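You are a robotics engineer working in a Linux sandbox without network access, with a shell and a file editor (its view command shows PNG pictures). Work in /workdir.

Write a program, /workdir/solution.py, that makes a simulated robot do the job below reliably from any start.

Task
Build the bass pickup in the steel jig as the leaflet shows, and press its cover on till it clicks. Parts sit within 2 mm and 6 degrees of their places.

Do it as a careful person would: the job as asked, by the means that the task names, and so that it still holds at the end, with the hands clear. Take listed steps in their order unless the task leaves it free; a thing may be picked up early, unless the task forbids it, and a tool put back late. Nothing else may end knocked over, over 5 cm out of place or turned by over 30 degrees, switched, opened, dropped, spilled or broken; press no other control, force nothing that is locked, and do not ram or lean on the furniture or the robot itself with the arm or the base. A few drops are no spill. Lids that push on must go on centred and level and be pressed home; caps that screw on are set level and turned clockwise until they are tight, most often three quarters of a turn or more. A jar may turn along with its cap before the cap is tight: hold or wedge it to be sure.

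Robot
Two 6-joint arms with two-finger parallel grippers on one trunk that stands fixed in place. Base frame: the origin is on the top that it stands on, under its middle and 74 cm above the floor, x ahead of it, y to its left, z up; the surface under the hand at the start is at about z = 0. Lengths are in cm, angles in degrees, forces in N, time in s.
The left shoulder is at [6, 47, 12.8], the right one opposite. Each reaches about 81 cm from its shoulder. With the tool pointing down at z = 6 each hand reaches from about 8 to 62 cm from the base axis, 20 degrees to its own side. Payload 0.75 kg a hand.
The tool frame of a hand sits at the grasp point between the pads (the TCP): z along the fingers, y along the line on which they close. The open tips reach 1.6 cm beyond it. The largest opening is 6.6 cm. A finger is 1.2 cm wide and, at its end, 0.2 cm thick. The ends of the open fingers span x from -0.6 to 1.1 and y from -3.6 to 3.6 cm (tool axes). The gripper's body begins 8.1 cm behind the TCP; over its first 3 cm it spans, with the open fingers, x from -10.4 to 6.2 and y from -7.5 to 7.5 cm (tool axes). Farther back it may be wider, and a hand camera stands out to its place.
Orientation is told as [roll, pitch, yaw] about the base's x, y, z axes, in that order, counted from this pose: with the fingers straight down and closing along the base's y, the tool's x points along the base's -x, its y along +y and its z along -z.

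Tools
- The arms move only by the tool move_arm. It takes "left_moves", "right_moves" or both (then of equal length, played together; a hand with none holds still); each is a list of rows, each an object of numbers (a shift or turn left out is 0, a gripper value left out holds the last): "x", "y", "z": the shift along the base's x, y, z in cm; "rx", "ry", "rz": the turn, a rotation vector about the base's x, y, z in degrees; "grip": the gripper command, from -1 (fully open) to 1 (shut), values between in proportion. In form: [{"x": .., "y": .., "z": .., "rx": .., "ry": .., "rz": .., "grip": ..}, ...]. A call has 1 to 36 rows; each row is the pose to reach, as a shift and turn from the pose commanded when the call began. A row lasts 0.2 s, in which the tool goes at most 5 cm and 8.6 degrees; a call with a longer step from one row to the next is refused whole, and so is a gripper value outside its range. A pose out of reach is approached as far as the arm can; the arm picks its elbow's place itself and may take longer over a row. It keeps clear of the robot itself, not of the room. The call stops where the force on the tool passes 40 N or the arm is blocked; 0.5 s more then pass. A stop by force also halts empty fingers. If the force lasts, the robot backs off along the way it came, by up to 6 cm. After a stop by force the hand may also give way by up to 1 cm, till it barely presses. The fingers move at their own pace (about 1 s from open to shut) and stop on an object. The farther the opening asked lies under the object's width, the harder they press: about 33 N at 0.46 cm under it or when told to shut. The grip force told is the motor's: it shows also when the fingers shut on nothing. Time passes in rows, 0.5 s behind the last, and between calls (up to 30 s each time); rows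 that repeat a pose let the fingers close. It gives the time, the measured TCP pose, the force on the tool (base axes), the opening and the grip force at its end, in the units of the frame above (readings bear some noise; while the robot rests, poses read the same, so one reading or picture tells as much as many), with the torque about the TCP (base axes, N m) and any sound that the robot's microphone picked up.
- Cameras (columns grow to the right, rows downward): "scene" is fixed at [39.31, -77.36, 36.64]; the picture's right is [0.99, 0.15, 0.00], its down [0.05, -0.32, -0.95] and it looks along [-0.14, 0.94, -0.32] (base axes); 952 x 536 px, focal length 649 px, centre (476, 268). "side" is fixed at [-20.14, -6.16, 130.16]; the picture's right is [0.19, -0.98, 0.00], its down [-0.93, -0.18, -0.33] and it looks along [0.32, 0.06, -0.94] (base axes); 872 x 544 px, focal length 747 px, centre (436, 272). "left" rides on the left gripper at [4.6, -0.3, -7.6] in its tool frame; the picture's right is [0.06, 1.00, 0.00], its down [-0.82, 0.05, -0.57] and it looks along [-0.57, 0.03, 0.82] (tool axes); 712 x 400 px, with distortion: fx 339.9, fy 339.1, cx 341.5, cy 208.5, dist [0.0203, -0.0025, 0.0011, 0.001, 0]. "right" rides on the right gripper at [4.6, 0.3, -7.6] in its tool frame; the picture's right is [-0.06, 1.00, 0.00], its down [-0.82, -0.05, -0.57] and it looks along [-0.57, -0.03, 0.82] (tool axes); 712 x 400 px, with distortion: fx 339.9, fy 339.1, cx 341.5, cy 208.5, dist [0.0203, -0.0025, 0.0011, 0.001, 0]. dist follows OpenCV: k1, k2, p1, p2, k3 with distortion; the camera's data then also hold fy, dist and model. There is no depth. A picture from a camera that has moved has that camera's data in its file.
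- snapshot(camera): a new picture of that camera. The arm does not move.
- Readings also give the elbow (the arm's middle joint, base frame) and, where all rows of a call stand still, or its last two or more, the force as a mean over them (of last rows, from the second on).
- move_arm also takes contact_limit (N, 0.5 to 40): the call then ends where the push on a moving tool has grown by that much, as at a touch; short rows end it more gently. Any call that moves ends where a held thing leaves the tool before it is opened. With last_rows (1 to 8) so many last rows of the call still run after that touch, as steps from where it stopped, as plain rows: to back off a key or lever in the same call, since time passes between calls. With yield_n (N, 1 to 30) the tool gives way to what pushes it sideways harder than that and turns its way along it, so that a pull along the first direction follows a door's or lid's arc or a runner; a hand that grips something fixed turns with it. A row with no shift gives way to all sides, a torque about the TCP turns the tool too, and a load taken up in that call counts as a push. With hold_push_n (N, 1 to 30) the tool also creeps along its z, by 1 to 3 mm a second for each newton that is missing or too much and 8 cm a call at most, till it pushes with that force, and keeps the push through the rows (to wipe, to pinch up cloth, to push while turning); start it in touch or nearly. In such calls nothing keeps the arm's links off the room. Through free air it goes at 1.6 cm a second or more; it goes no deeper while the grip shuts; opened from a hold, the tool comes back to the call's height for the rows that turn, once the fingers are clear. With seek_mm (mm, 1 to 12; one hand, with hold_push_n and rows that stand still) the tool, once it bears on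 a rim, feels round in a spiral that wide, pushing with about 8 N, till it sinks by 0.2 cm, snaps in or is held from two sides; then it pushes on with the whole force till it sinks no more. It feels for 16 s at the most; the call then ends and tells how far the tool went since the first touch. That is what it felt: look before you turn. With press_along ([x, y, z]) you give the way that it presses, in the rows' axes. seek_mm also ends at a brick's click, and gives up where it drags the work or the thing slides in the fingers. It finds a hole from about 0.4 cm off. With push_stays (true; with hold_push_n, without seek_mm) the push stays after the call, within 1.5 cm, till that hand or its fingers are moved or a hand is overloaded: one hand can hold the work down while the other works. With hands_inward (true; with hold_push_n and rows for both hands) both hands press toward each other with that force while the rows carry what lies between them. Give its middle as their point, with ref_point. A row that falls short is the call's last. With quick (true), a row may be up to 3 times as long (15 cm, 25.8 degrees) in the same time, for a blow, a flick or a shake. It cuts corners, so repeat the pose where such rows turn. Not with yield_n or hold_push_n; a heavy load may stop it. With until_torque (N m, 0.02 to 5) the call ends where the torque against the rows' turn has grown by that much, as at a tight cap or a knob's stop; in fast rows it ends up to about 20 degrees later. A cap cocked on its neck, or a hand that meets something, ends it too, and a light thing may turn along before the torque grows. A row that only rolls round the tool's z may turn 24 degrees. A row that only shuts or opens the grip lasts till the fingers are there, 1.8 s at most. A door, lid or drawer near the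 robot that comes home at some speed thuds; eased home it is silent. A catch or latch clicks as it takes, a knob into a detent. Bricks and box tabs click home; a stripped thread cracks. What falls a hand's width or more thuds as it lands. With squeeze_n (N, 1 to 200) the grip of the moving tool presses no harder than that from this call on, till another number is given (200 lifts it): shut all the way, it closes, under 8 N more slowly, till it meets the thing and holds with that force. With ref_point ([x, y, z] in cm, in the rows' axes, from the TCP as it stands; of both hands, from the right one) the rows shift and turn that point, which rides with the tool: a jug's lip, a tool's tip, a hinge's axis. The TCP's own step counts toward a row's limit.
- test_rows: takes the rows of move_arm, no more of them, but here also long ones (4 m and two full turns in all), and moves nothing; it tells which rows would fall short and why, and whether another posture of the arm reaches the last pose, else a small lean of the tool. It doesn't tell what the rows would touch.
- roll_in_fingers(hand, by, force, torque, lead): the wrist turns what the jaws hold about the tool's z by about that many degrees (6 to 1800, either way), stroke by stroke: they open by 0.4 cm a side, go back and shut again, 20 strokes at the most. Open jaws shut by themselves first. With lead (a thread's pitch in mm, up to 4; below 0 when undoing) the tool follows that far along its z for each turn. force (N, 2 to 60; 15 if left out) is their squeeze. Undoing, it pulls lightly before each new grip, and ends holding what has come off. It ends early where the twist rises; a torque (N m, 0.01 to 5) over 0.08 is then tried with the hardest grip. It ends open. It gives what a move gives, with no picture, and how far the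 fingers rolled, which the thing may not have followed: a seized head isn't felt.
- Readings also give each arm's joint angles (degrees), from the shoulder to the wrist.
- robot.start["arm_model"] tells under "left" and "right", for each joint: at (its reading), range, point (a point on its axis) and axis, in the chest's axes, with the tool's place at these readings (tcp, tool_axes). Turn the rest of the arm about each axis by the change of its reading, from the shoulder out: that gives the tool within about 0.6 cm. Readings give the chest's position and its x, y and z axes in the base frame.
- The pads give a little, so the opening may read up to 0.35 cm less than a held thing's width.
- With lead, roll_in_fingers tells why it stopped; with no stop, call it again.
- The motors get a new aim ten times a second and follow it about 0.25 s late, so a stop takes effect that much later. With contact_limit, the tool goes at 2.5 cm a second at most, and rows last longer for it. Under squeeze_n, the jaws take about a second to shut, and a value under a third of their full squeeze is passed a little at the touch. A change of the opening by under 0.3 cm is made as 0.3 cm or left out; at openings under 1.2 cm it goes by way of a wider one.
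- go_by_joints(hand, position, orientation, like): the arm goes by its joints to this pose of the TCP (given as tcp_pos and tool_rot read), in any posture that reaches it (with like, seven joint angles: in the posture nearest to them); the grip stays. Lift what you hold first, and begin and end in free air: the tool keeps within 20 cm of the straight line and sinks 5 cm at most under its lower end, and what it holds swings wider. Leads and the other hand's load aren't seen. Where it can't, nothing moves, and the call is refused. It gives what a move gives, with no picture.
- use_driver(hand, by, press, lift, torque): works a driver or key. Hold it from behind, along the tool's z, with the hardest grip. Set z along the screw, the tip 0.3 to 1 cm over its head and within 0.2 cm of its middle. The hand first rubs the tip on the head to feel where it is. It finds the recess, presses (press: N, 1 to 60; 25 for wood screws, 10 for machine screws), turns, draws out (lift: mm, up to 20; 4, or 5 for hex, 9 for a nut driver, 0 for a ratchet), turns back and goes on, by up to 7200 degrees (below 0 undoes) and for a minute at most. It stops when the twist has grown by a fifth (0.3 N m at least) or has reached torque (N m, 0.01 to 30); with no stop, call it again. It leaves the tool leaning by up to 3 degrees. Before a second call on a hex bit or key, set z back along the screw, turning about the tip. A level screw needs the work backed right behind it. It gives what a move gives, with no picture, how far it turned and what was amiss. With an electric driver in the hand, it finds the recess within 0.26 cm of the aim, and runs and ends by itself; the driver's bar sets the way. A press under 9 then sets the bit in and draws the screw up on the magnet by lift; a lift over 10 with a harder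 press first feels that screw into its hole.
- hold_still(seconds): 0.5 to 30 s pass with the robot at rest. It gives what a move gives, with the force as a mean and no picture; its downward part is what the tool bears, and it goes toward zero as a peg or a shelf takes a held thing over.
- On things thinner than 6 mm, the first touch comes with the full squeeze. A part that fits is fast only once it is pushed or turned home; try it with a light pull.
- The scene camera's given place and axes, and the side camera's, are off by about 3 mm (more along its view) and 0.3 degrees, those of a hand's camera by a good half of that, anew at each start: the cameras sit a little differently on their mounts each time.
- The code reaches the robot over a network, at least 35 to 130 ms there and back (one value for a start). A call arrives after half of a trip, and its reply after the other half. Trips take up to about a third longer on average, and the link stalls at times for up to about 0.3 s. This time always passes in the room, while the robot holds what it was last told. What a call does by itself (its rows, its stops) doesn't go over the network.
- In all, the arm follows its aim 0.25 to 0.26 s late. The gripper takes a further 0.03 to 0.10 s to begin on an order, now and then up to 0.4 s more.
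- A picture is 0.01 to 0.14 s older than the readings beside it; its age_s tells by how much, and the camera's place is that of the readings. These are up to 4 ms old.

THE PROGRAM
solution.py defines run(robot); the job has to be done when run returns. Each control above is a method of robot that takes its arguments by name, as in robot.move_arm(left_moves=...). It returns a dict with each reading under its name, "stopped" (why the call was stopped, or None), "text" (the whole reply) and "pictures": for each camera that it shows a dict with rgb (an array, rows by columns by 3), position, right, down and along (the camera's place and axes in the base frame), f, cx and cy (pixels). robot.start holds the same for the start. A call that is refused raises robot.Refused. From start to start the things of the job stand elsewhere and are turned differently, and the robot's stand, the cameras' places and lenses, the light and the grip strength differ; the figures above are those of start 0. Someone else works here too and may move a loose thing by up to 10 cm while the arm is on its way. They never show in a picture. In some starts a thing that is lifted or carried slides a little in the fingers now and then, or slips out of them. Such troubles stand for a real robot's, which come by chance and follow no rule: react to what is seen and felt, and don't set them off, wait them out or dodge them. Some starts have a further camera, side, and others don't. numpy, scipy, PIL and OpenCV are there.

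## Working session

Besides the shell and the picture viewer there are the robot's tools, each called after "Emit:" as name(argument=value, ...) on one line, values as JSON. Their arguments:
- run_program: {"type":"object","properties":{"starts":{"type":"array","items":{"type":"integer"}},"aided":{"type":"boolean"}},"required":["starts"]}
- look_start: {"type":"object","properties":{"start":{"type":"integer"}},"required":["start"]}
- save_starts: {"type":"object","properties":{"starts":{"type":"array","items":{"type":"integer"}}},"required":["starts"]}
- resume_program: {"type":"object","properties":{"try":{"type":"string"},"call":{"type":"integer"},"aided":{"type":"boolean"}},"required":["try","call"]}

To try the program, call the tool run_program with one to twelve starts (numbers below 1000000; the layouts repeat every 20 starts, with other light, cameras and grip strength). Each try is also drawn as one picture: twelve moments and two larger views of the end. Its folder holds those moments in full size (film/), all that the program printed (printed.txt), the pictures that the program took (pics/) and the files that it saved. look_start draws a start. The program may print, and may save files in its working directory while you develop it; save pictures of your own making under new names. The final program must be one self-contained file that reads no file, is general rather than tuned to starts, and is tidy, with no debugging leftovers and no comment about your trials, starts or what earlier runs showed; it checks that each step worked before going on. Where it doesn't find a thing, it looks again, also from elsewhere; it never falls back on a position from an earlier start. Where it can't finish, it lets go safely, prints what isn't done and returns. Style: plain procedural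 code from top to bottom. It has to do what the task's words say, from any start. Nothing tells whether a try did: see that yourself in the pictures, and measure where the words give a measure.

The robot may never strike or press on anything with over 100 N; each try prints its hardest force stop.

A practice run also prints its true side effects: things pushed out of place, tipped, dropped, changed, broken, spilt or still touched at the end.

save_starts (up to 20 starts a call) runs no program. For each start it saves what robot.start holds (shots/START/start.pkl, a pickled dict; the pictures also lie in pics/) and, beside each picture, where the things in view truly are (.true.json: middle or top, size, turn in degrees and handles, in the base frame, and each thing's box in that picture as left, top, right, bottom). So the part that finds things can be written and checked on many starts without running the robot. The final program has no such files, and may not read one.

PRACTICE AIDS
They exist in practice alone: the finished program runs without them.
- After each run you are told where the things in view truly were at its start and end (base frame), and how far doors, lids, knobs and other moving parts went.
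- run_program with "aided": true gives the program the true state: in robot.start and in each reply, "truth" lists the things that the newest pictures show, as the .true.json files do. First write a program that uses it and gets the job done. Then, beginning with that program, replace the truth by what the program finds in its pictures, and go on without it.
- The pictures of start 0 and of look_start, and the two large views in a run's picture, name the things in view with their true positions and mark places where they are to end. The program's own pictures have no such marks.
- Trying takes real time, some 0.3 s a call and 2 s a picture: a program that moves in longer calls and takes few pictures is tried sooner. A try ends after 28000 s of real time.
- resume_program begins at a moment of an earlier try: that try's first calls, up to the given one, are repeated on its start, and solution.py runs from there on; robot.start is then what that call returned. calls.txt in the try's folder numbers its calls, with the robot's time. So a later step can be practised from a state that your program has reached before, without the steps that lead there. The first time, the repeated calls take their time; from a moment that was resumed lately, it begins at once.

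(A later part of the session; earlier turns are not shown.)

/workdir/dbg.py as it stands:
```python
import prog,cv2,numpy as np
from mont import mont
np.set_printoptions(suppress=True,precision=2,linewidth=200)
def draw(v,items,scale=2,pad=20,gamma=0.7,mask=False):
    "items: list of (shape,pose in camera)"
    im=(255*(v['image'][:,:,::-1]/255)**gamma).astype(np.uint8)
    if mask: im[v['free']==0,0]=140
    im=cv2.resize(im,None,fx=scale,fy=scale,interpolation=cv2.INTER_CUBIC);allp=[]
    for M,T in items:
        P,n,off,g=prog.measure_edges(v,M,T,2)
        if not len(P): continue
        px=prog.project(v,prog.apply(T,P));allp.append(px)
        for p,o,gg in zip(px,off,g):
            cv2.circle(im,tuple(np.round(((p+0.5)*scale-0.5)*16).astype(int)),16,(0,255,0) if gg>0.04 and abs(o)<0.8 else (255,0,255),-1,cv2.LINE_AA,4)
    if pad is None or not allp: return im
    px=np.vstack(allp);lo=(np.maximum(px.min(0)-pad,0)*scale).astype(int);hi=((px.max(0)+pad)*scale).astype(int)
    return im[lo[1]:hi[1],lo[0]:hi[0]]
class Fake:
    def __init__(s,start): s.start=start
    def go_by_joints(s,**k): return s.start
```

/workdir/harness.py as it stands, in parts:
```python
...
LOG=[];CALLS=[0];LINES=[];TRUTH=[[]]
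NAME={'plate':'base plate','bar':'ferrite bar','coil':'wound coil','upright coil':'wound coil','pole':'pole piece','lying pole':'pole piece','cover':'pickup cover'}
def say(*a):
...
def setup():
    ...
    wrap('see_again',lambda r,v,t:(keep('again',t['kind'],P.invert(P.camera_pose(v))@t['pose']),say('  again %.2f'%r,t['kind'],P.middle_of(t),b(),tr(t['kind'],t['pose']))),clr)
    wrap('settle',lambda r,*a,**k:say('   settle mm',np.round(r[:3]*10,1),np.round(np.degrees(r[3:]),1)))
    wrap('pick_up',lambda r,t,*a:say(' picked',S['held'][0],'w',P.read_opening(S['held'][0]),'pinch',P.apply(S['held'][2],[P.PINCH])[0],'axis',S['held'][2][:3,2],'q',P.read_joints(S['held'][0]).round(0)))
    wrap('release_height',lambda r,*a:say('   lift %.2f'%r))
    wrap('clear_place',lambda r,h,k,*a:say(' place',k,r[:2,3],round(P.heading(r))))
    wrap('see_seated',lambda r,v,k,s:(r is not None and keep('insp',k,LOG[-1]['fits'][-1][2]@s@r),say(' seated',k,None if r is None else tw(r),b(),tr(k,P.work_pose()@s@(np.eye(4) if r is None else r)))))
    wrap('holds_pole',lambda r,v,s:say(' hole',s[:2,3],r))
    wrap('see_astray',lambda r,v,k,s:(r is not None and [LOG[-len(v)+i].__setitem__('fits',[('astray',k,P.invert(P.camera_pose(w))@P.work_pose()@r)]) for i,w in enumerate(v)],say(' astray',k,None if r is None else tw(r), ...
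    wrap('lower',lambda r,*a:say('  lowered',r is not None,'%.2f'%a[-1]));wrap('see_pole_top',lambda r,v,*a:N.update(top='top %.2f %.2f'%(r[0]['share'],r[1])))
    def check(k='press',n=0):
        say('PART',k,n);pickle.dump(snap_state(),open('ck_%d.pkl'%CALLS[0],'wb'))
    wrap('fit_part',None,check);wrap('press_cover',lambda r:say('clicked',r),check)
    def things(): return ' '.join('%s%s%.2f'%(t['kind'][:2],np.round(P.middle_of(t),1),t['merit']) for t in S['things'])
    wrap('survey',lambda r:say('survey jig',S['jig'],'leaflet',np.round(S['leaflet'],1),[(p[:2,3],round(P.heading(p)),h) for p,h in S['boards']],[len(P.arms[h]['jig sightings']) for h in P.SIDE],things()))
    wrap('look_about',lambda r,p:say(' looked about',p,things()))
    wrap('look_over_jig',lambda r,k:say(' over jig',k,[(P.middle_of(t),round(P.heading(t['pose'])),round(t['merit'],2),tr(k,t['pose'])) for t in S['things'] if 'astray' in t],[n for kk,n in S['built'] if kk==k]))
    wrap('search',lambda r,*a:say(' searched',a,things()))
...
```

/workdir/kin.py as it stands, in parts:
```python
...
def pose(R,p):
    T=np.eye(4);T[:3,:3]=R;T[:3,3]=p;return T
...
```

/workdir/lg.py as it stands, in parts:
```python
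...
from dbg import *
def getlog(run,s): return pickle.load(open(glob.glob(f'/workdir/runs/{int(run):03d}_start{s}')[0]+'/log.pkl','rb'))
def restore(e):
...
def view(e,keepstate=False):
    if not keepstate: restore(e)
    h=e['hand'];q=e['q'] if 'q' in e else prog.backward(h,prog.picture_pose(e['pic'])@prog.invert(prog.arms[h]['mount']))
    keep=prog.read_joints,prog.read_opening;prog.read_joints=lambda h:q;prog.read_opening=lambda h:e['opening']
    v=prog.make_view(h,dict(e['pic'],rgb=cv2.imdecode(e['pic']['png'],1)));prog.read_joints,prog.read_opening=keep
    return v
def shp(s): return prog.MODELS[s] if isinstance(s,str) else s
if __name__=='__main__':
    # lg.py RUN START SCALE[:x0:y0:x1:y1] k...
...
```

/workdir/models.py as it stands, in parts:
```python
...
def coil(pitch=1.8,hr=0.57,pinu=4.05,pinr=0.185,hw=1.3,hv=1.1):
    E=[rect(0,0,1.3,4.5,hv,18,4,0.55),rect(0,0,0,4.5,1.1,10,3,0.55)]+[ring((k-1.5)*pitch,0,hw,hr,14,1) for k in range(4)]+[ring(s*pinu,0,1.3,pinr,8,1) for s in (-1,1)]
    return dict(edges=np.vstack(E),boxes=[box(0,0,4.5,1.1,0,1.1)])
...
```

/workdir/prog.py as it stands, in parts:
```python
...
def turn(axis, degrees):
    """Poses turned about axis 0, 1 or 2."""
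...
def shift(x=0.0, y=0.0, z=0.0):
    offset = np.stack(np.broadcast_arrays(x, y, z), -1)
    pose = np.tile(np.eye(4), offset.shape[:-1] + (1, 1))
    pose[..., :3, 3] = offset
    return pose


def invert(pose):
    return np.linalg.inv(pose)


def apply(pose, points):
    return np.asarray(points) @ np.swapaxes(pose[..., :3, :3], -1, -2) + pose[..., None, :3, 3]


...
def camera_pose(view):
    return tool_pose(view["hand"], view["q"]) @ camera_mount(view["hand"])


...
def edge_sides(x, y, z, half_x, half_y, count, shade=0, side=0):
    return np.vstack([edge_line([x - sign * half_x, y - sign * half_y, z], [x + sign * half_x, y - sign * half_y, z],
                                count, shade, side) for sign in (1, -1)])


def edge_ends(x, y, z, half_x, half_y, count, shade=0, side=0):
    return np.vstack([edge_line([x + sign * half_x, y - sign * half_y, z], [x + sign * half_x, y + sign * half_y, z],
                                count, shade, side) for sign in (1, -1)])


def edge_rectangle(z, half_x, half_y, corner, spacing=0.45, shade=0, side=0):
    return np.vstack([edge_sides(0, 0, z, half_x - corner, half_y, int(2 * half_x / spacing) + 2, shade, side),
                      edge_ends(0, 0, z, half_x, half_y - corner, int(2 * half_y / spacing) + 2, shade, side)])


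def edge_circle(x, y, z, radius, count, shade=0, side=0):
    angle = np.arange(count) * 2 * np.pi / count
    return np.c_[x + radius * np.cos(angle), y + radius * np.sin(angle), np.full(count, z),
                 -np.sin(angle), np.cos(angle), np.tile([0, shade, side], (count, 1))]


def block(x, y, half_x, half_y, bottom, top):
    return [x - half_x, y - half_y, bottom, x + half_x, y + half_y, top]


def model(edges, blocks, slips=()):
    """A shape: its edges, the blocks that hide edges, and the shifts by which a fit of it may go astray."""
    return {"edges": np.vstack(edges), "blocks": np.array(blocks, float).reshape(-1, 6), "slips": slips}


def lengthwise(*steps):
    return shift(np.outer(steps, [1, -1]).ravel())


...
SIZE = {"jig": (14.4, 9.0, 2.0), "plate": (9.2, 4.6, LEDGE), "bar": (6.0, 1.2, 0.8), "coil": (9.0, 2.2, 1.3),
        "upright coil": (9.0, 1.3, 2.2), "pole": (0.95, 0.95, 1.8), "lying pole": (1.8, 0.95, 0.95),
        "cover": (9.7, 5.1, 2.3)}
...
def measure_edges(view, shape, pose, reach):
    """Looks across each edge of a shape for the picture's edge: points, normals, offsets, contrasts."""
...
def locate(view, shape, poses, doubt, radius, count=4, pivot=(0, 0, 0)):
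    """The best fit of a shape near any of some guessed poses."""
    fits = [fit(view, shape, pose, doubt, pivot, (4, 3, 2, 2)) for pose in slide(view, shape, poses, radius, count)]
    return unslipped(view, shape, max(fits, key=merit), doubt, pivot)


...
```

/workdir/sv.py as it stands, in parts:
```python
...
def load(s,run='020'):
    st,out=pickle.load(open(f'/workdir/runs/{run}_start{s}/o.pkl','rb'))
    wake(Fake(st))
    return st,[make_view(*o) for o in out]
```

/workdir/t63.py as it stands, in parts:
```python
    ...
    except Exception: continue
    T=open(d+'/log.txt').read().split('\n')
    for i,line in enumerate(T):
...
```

View /workdir/tmp/v.png

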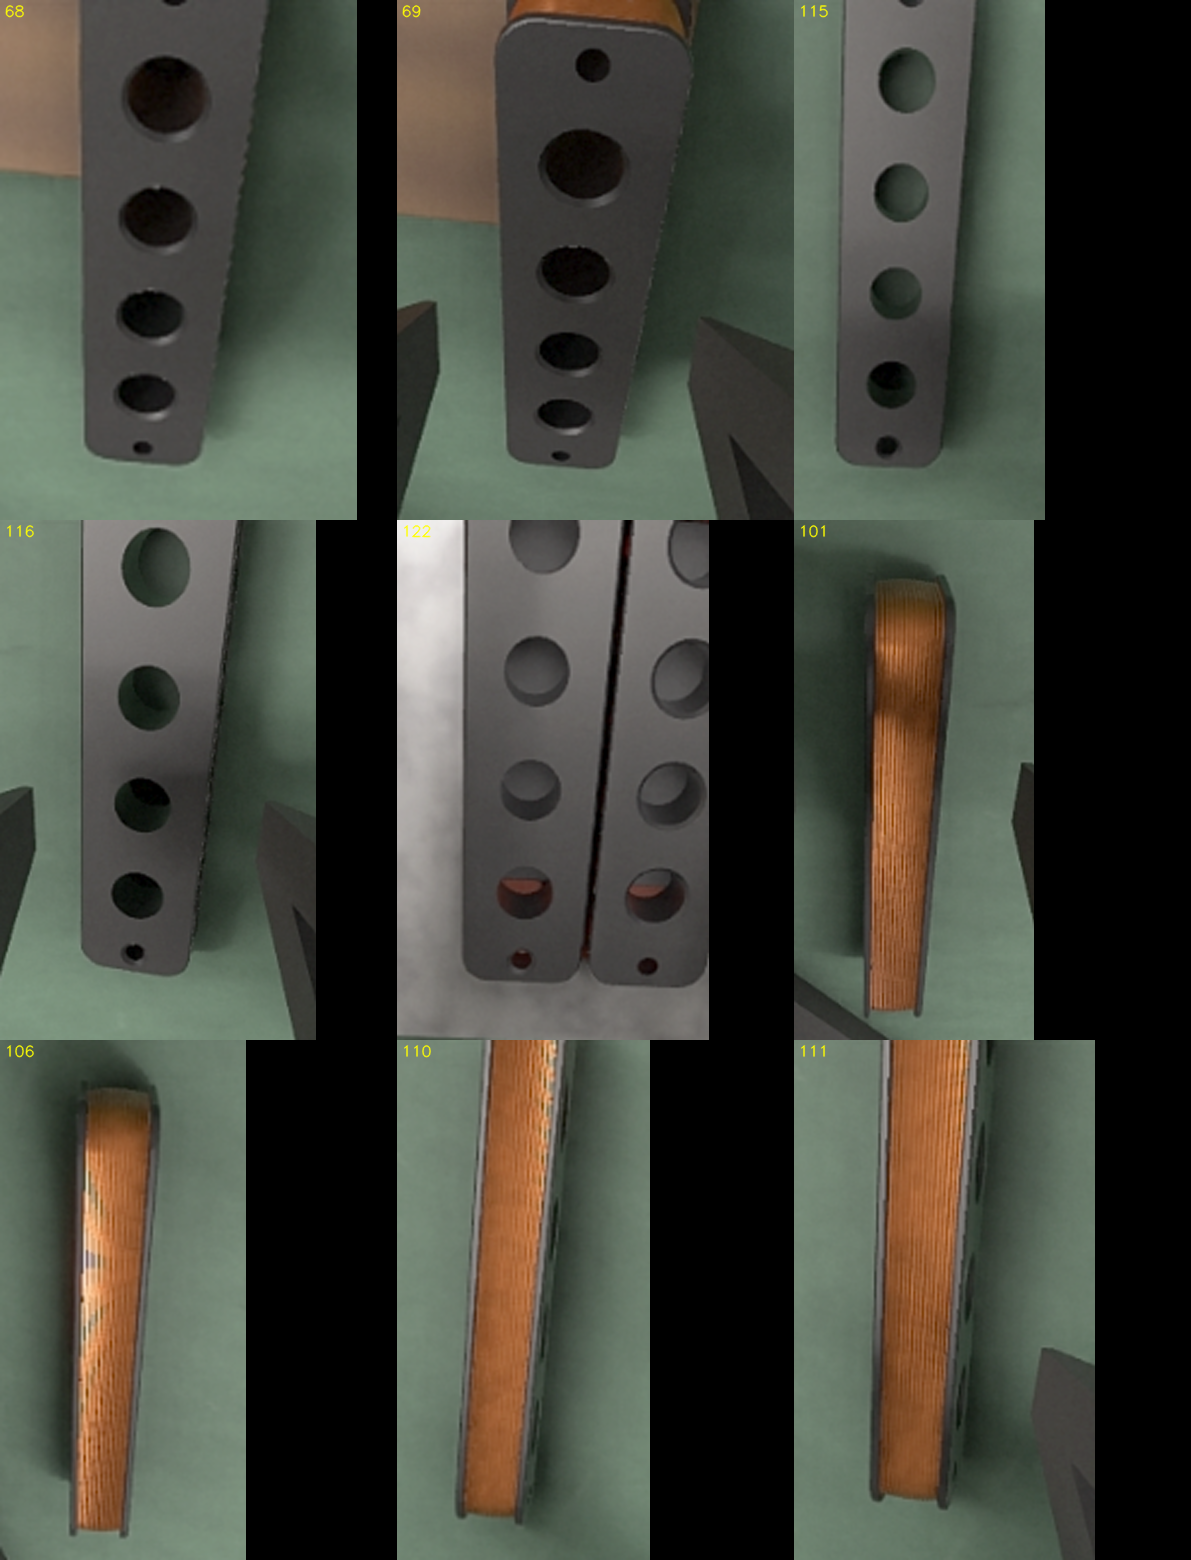

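```bash
cd /workdir; cat > t65.py <<'E'
from lg import *
import re,glob
P=prog;S=P.state
def mk(r,rp):
    return P.model([P.edge_sides(0, 0, 1.27, 3.9, 1.097, 20), P.edge_ends(0, 0, 1.27, 4.5, 0.55, 7),
                   P.edge_rectangle(0, 4.5, 1.1, 0.55, 0.9, side=P.OUTSIDE)]
                  + [P.edge_circle(x, 0, 1.3, r, 24) for x in P.HOLES]+[P.edge_circle(x, 0, 1.3, rp, 8) for x in P.PINS],[P.block(0, 0, 4.5, 1.1, 0, 1.2)])
def rings(v,pose):
    out=[]
    for r in np.arange(0.44,0.63,0.02):
        m=P.model([P.edge_circle(x,0,1.3,r,32) for x in P.HOLES],[])
        pts,n,off,c=P.measure_edges(v,m,pose,2)
        out.append((np.minimum(c/0.05,1)*(abs(off)<0.4)).mean())
    return np.array(out)
if __name__=='__main__':
  for d in sys.argv[1:]:
    L=pickle.load(open(d+'/log.pkl','rb'))
    for line in open(d+'/log.txt'):
        m=re.match(r'\s*\d+ #\d+ v(\d+)   again (\S+) coil.*tilt \d+/(\d+)',line)
        if not m or m[2]=='inf': continue
        k=int(m[1]);v=view(L[k]);pose=L[k]['fits'][-1][2]
        D=[0.2,0.2,0.2,0.05,0.05,0.05]
        a=P.fit(v,P.MODELS['coil'],pose,D,(0,0,1.3));b=P.fit(v,mk(0.5,0.18),a['pose'],D,(0,0,1.3),(3,2,2))
        print(d[5:],k,m[3],'d %.0f'%np.linalg.norm(pose[:3,3]),'%.2f %.2f'%(a['share'],b['share']),(rings(v,b['pose'])*100).astype(int))
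E
python3 t65.py runs/048_start11[6-9] runs/047_start10[0-3]
```

```text
048_start116 47 0 d 18 0.71 0.58 [15 53 50 31 13 29 60 60 34  1]
048_start116 48 0 d 13 0.83 0.95 [11  4 17 82 21  1 54 82 13  2]
048_start116 51 0 d 17 0.79 0.66 [17 29 42 42 21  7 38 74 50  7]
048_start116 52 0 d 13 0.92 0.90 [23 24 37 61 13  0 51 73 10  0]
048_start116 66 90 d 16 0.55 0.68 [26 37 39 34 28 30 27 28 29 27]
048_start116 67 90 d 13 0.62 0.68 [40 32 31 36 33 37 32 21 29 30]
048_start116 68 10 d 17 0.97 0.91 [ 4 22 61 72 28 10 12 16 15 23]
048_start116 69 10 d 13 0.95 0.78 [ 2 15 65 79 16  7  6 11 23 20]
048_start116 115 180 d 17 0.66 0.93 [ 1  0 63 98 11  0  0 16 11  1]
048_start116 116 180 d 13 0.70 0.90 [ 8  0 39 98  1  0 15 12  4  3]
048_start117 54 0 d 17 0.93 0.86 [ 6 13 35 57 38 23 23 28 36 28]
048_start117 55 0 d 13 0.85 0.82 [11 17 30 67 28  8 18 26 36 24]
048_start117 62 0 d 17 0.95 0.80 [15 24 35 37 32 34 35 31 30 17]
048_start117 63 0 d 13 0.90 0.88 [10 22 36 58 25  9 22 27 31 20]
048_start118 42 0 d 17 0.91 0.76 [17 21 33 43 39 30 25 21 15 17]
048_start118 43 0 d 13 0.93 0.80 [13 21 37 44 21 24 23 16 22 15]
048_start118 48 0 d 17 0.88 0.76 [11 11 31 43 43 28 18 16 13 11]
048_start118 49 0 d 13 0.81 0.79 [10 15 34 54 23  9 19 16 23 18]
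048_start118 57 0 d 17 0.71 0.56 [13 13  7  8 32 53 42 31 25  9]
048_start118 58 0 d 13 0.76 0.77 [12 16 26 44 18  4 46 53 13  5]
048_start119 42 30 d 17 0.76 0.75 [ 8 16 35 37 32 26 25 18 13 19]
048_start119 43 30 d 13 0.80 0.77 [ 6 16 36 45 26 17 14 14 26 17]
048_start119 48 0 d 18 0.70 0.54 [ 3  2 12 25 26 32 35 28 30 13]
048_start119 49 0 d 13 0.82 0.58 [12 12 23 27 22 17 33 32 31  6]
047_start100 51 10 d 17 0.94 0.70 [ 9 21 44 53 30 30 41 25 17 19]
047_start100 52 10 d 13 0.93 0.80 [10 22 47 46 18 21 30 24 27 15]
047_start100 58 21 d 17 0.77 0.75 [ 7 11 32 48 34 21 29 36 41 22]
047_start100 59 21 d 13 0.82 0.85 [ 5 17 34 49 34 15 21 20 37 29]
047_start101 42 0 d 17 0.76 0.65 [ 6  4 13 26 28 27 28 22 18 17]
047_start101 43 0 d 13 0.78 0.78 [ 4 11 32 45 24  9 15 35 27 14]
047_start101 48 0 d 17 0.93 0.75 [ 7 13 23 40 42 32 17 13  5  6]
047_start101 49 0 d 13 0.83 0.86 [11 17 39 55 21  9 16 11 18 20]
047_start102 49 0 d 17 0.96 0.75 [15 42 57 27  7 27 55 44 24  8]
047_start102 50 0 d 13 0.91 0.82 [16 31 45 45 10 17 41 36 25 10]
047_start102 53 0 d 18 0.87 0.72 [ 2  7 24 39 32 28 29 40 46 15]
047_start102 54 0 d 13 0.91 0.78 [ 8 14 24 51 35 11 22 25 30 27]
047_start102 59 0 d 17 0.85 0.55 [11 13 12 11 23 46 39 24 28 21]
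047_start102 60 0 d 13 0.91 0.84 [ 3 18 29 48 37 11 18 20 29 34]
047_start103 42 0 d 17 0.94 0.70 [24 30 25 35 32 38 28 10  9 14]
047_start103 43 0 d 13 0.96 0.71 [20 31 33 39  5  6 44 46 16  6]
047_start103 49 0 d 17 0.94 0.68 [29 31 22 33 28 35 33 17 15 14]
047_start103 50 0 d 13 0.89 0.75 [16 25 40 35 12 23 29 27 18 12]
```

```bash
cd /workdir; cat > t66.py <<'E'
from lg import *
import re
P=prog;S=P.state
def M(xe,zu,w):
    return P.model([P.edge_sides(0, 0, 2.2, 3.9, 0.65, 14, side=P.INSIDE), P.edge_sides(0, 0, 2.1, 3.9, w, 14, P.OUTSIDE),
       P.edge_ends(0, 0, zu, xe, 0.45, 10,side=P.INSIDE),P.edge_ends(0, 0, 2.2-zu, xe, 0.45, 10,side=P.OUTSIDE), P.edge_sides(0, 0, 0, 3.9, 0.65, 14, side=P.OUTSIDE)],
       [P.block(0, 0, 3.9, 0.65, 0, 2.05)], P.lengthwise(0.3, 0.6, 1.0))
cases=[]
for r,s in ((48,116),(45,0)):
    L=getlog(r,s)
    for line in open(f'runs/{r:03d}_start{s}/log.txt'):
        m=re.match(r'\s*\d+ #\d+ v(\d+)   again (\S+) upright',line)
        if m:
            e=L[int(m[1])];T=e['truth']['things'] if isinstance(e['truth'],dict) else e['truth'];t=[t for t in T if t['name']=='wound coil' and t['tilt']==90][0]
            v=view(e);cam=P.camera_pose(v);cases.append((v,cam,t))
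for name,mod in [('old',P.MODELS['upright coil'])]+[((xe,zu,w),M(xe,zu,w)) for xe in (4.25,4.32,4.39) for zu in (1.85,1.6) for w in (0.55,)]:
    out=[];sh=[]
    for v,cam,t in cases:
        T=P.shift(*t['centre'])@P.turn(2,t['yaw'])@P.shift(z=-1.1)
        m=P.locate(v,mod,[P.invert(cam)@T],[.5,.5,0.8,.02,.02,0.1],20,2,(0,0,2.2))
        out.append(P.apply(cam@m['pose'],[[0,0,1.1]])[0,2]-t['centre'][2]);sh.append(m['share'])
    print(name,np.round(out,1).tolist(),'mean %.2f sd %.2f share %.2f'%(np.mean(out),np.std(out),np.mean(sh)))
E
python3 t66.py
```

```text
old [0.6, 0.0, 0.1, -0.3, -0.3, 0.2, 0.1, 0.1, -0.2, -0.2, -0.2, -0.1, -0.9, -0.6, -0.7, -1.4, -0.4, -0.3, -1.6, -0.9, -0.1, -0.8, -1.2, -0.4, -0.1, -0.3, -0.4] mean -0.38 sd 0.50 share 0.75
(4.25, 1.85, 0.55) [-0.6, 0.1, 0.1, -0.0, -0.1, 0.1, 0.1, 0.1, -0.0, -0.3, 0.1, 0.1, -0.3, -0.5, -1.4, -0.7, -0.3, -0.4, -1.6, -1.0, -0.2, -0.6, -0.2, -0.3, -0.1, -0.3, -0.4] mean -0.32 sd 0.44 share 0.78
(4.25, 1.6, 0.55) [-0.6, 0.1, -0.8, 0.1, -0.2, 0.2, 0.2, 0.2, -0.2, -0.2, -0.2, -0.3, -0.2, -0.5, -0.7, -1.2, -0.3, -0.3, -1.6, -0.7, -0.1, -0.8, -0.3, -0.4, -0.0, -0.3, -0.3] mean -0.36 sd 0.42 share 0.75
(4.32, 1.85, 0.55) [0.3, 0.1, 0.2, -0.1, -0.1, 0.3, 0.2, -0.1, -0.2, -0.3, -0.1, 0.1, -0.3, -0.5, -1.2, -0.9, -0.3, -0.4, -1.2, -1.0, -0.2, -0.8, -0.2, -0.3, -0.1, -0.3, -0.4] mean -0.29 sd 0.42 share 0.76
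(4.32, 1.6, 0.55) [-0.6, 0.1, -0.8, -0.3, -0.3, 0.1, 0.2, 0.1, -0.0, -0.3, -0.3, -0.3, -0.3, -0.6, -0.7, -1.5, -0.3, -0.3, -1.7, -0.8, -0.1, -0.8, -0.2, -0.3, -0.1, -0.3, -0.4] mean -0.40 sd 0.44 share 0.75
(4.39, 1.85, 0.55) [0.0, 0.1, 0.1, 0.1, -0.2, 0.1, 0.1, 0.1, -0.1, 0.3, -0.1, -1.4, 0.1, -0.8, -1.4, -1.0, -0.3, -0.4, -0.1, -0.9, -0.2, -0.6, -0.2, -0.3, -0.1, -0.3, -0.4] mean -0.29 sd 0.44 share 0.76
(4.39, 1.6, 0.55) [-0.6, 0.1, 0.2, 0.1, -0.1, 0.4, -0.9, 0.1, 0.1, -0.3, -0.2, -0.2, -0.3, -0.5, -0.1, -0.8, -0.3, -0.4, -1.3, -1.0, -0.1, -0.5, -0.2, -0.3, -0.1, -0.3, -0.4] mean -0.30 sd 0.38 share 0.77
```

```bash
cd /workdir; ls; wc -l parts/*.py prog.py; cat build.py; cat dev_wrapper.py
```

```text
__pycache__
ba.py
build.py
cr.py
dbg.py
dev.py
dev_wrapper.py
e1.py
e2.py
e3.py
e4.py
e5.py
e6.py
ed.py
ev.py
exp1.py
harness.py
kin.py
kin0.py
lf.sh
lg.py
models.py
mont.py
mot.py
parts
parts_c11
parts_c5
parts_c8
parts_c9
parts_old
pics
plot.py
prog.py
runs
shots
solution.py
st.py
start0
sv.py
t1.py
t10.py
t11.py
t12.py
t13.py
t14.py
t15.py
t16.py
t17.py
t18.py
t19.py
t2.py
t20.py
t21.py
t22.py
t23.py
t24.py
t25.py
t26.py
t27.py
t28.py
t29.py
t3.py
t30.py
t31.py
t32.py
t33.py
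t34.py
t35.py
t36.py
t37.py
t38.py
t39.py
t4.py
t40.py
t41.py
t42.py
t43.py
t44.py
t45.py
t46.py
t47.py
t48.py
t49.py
t5.py
t50.py
t51.py
t52.py
t53.py
t54.py
t55.py
t56.py
t57.py
t58.py
t59.py
t6.py
t60.py
t61.py
t62.py
t63.py
t64.py
t65.py
t66.py
t7.py
t8.py
t9.py
tmp
vis.py
x_dip.py
   185 parts/p1_geometry.py
   196 parts/p2_motion.py
   307 parts/p3_vision.py
   293 parts/p4_finder.py
   235 parts/p5_planning.py
    97 parts/p6_survey.py
   589 parts/p7_build.py
  1902 prog.py
  3804 total
import glob
open('/workdir/prog.py','w').write(''.join(open(f).read() for f in sorted(glob.glob('/workdir/parts/p*.py'))).rstrip()+'\n')
import sys;sys.path.insert(0,'/workdir')
import harness
def run(robot): harness.go(robot)
```

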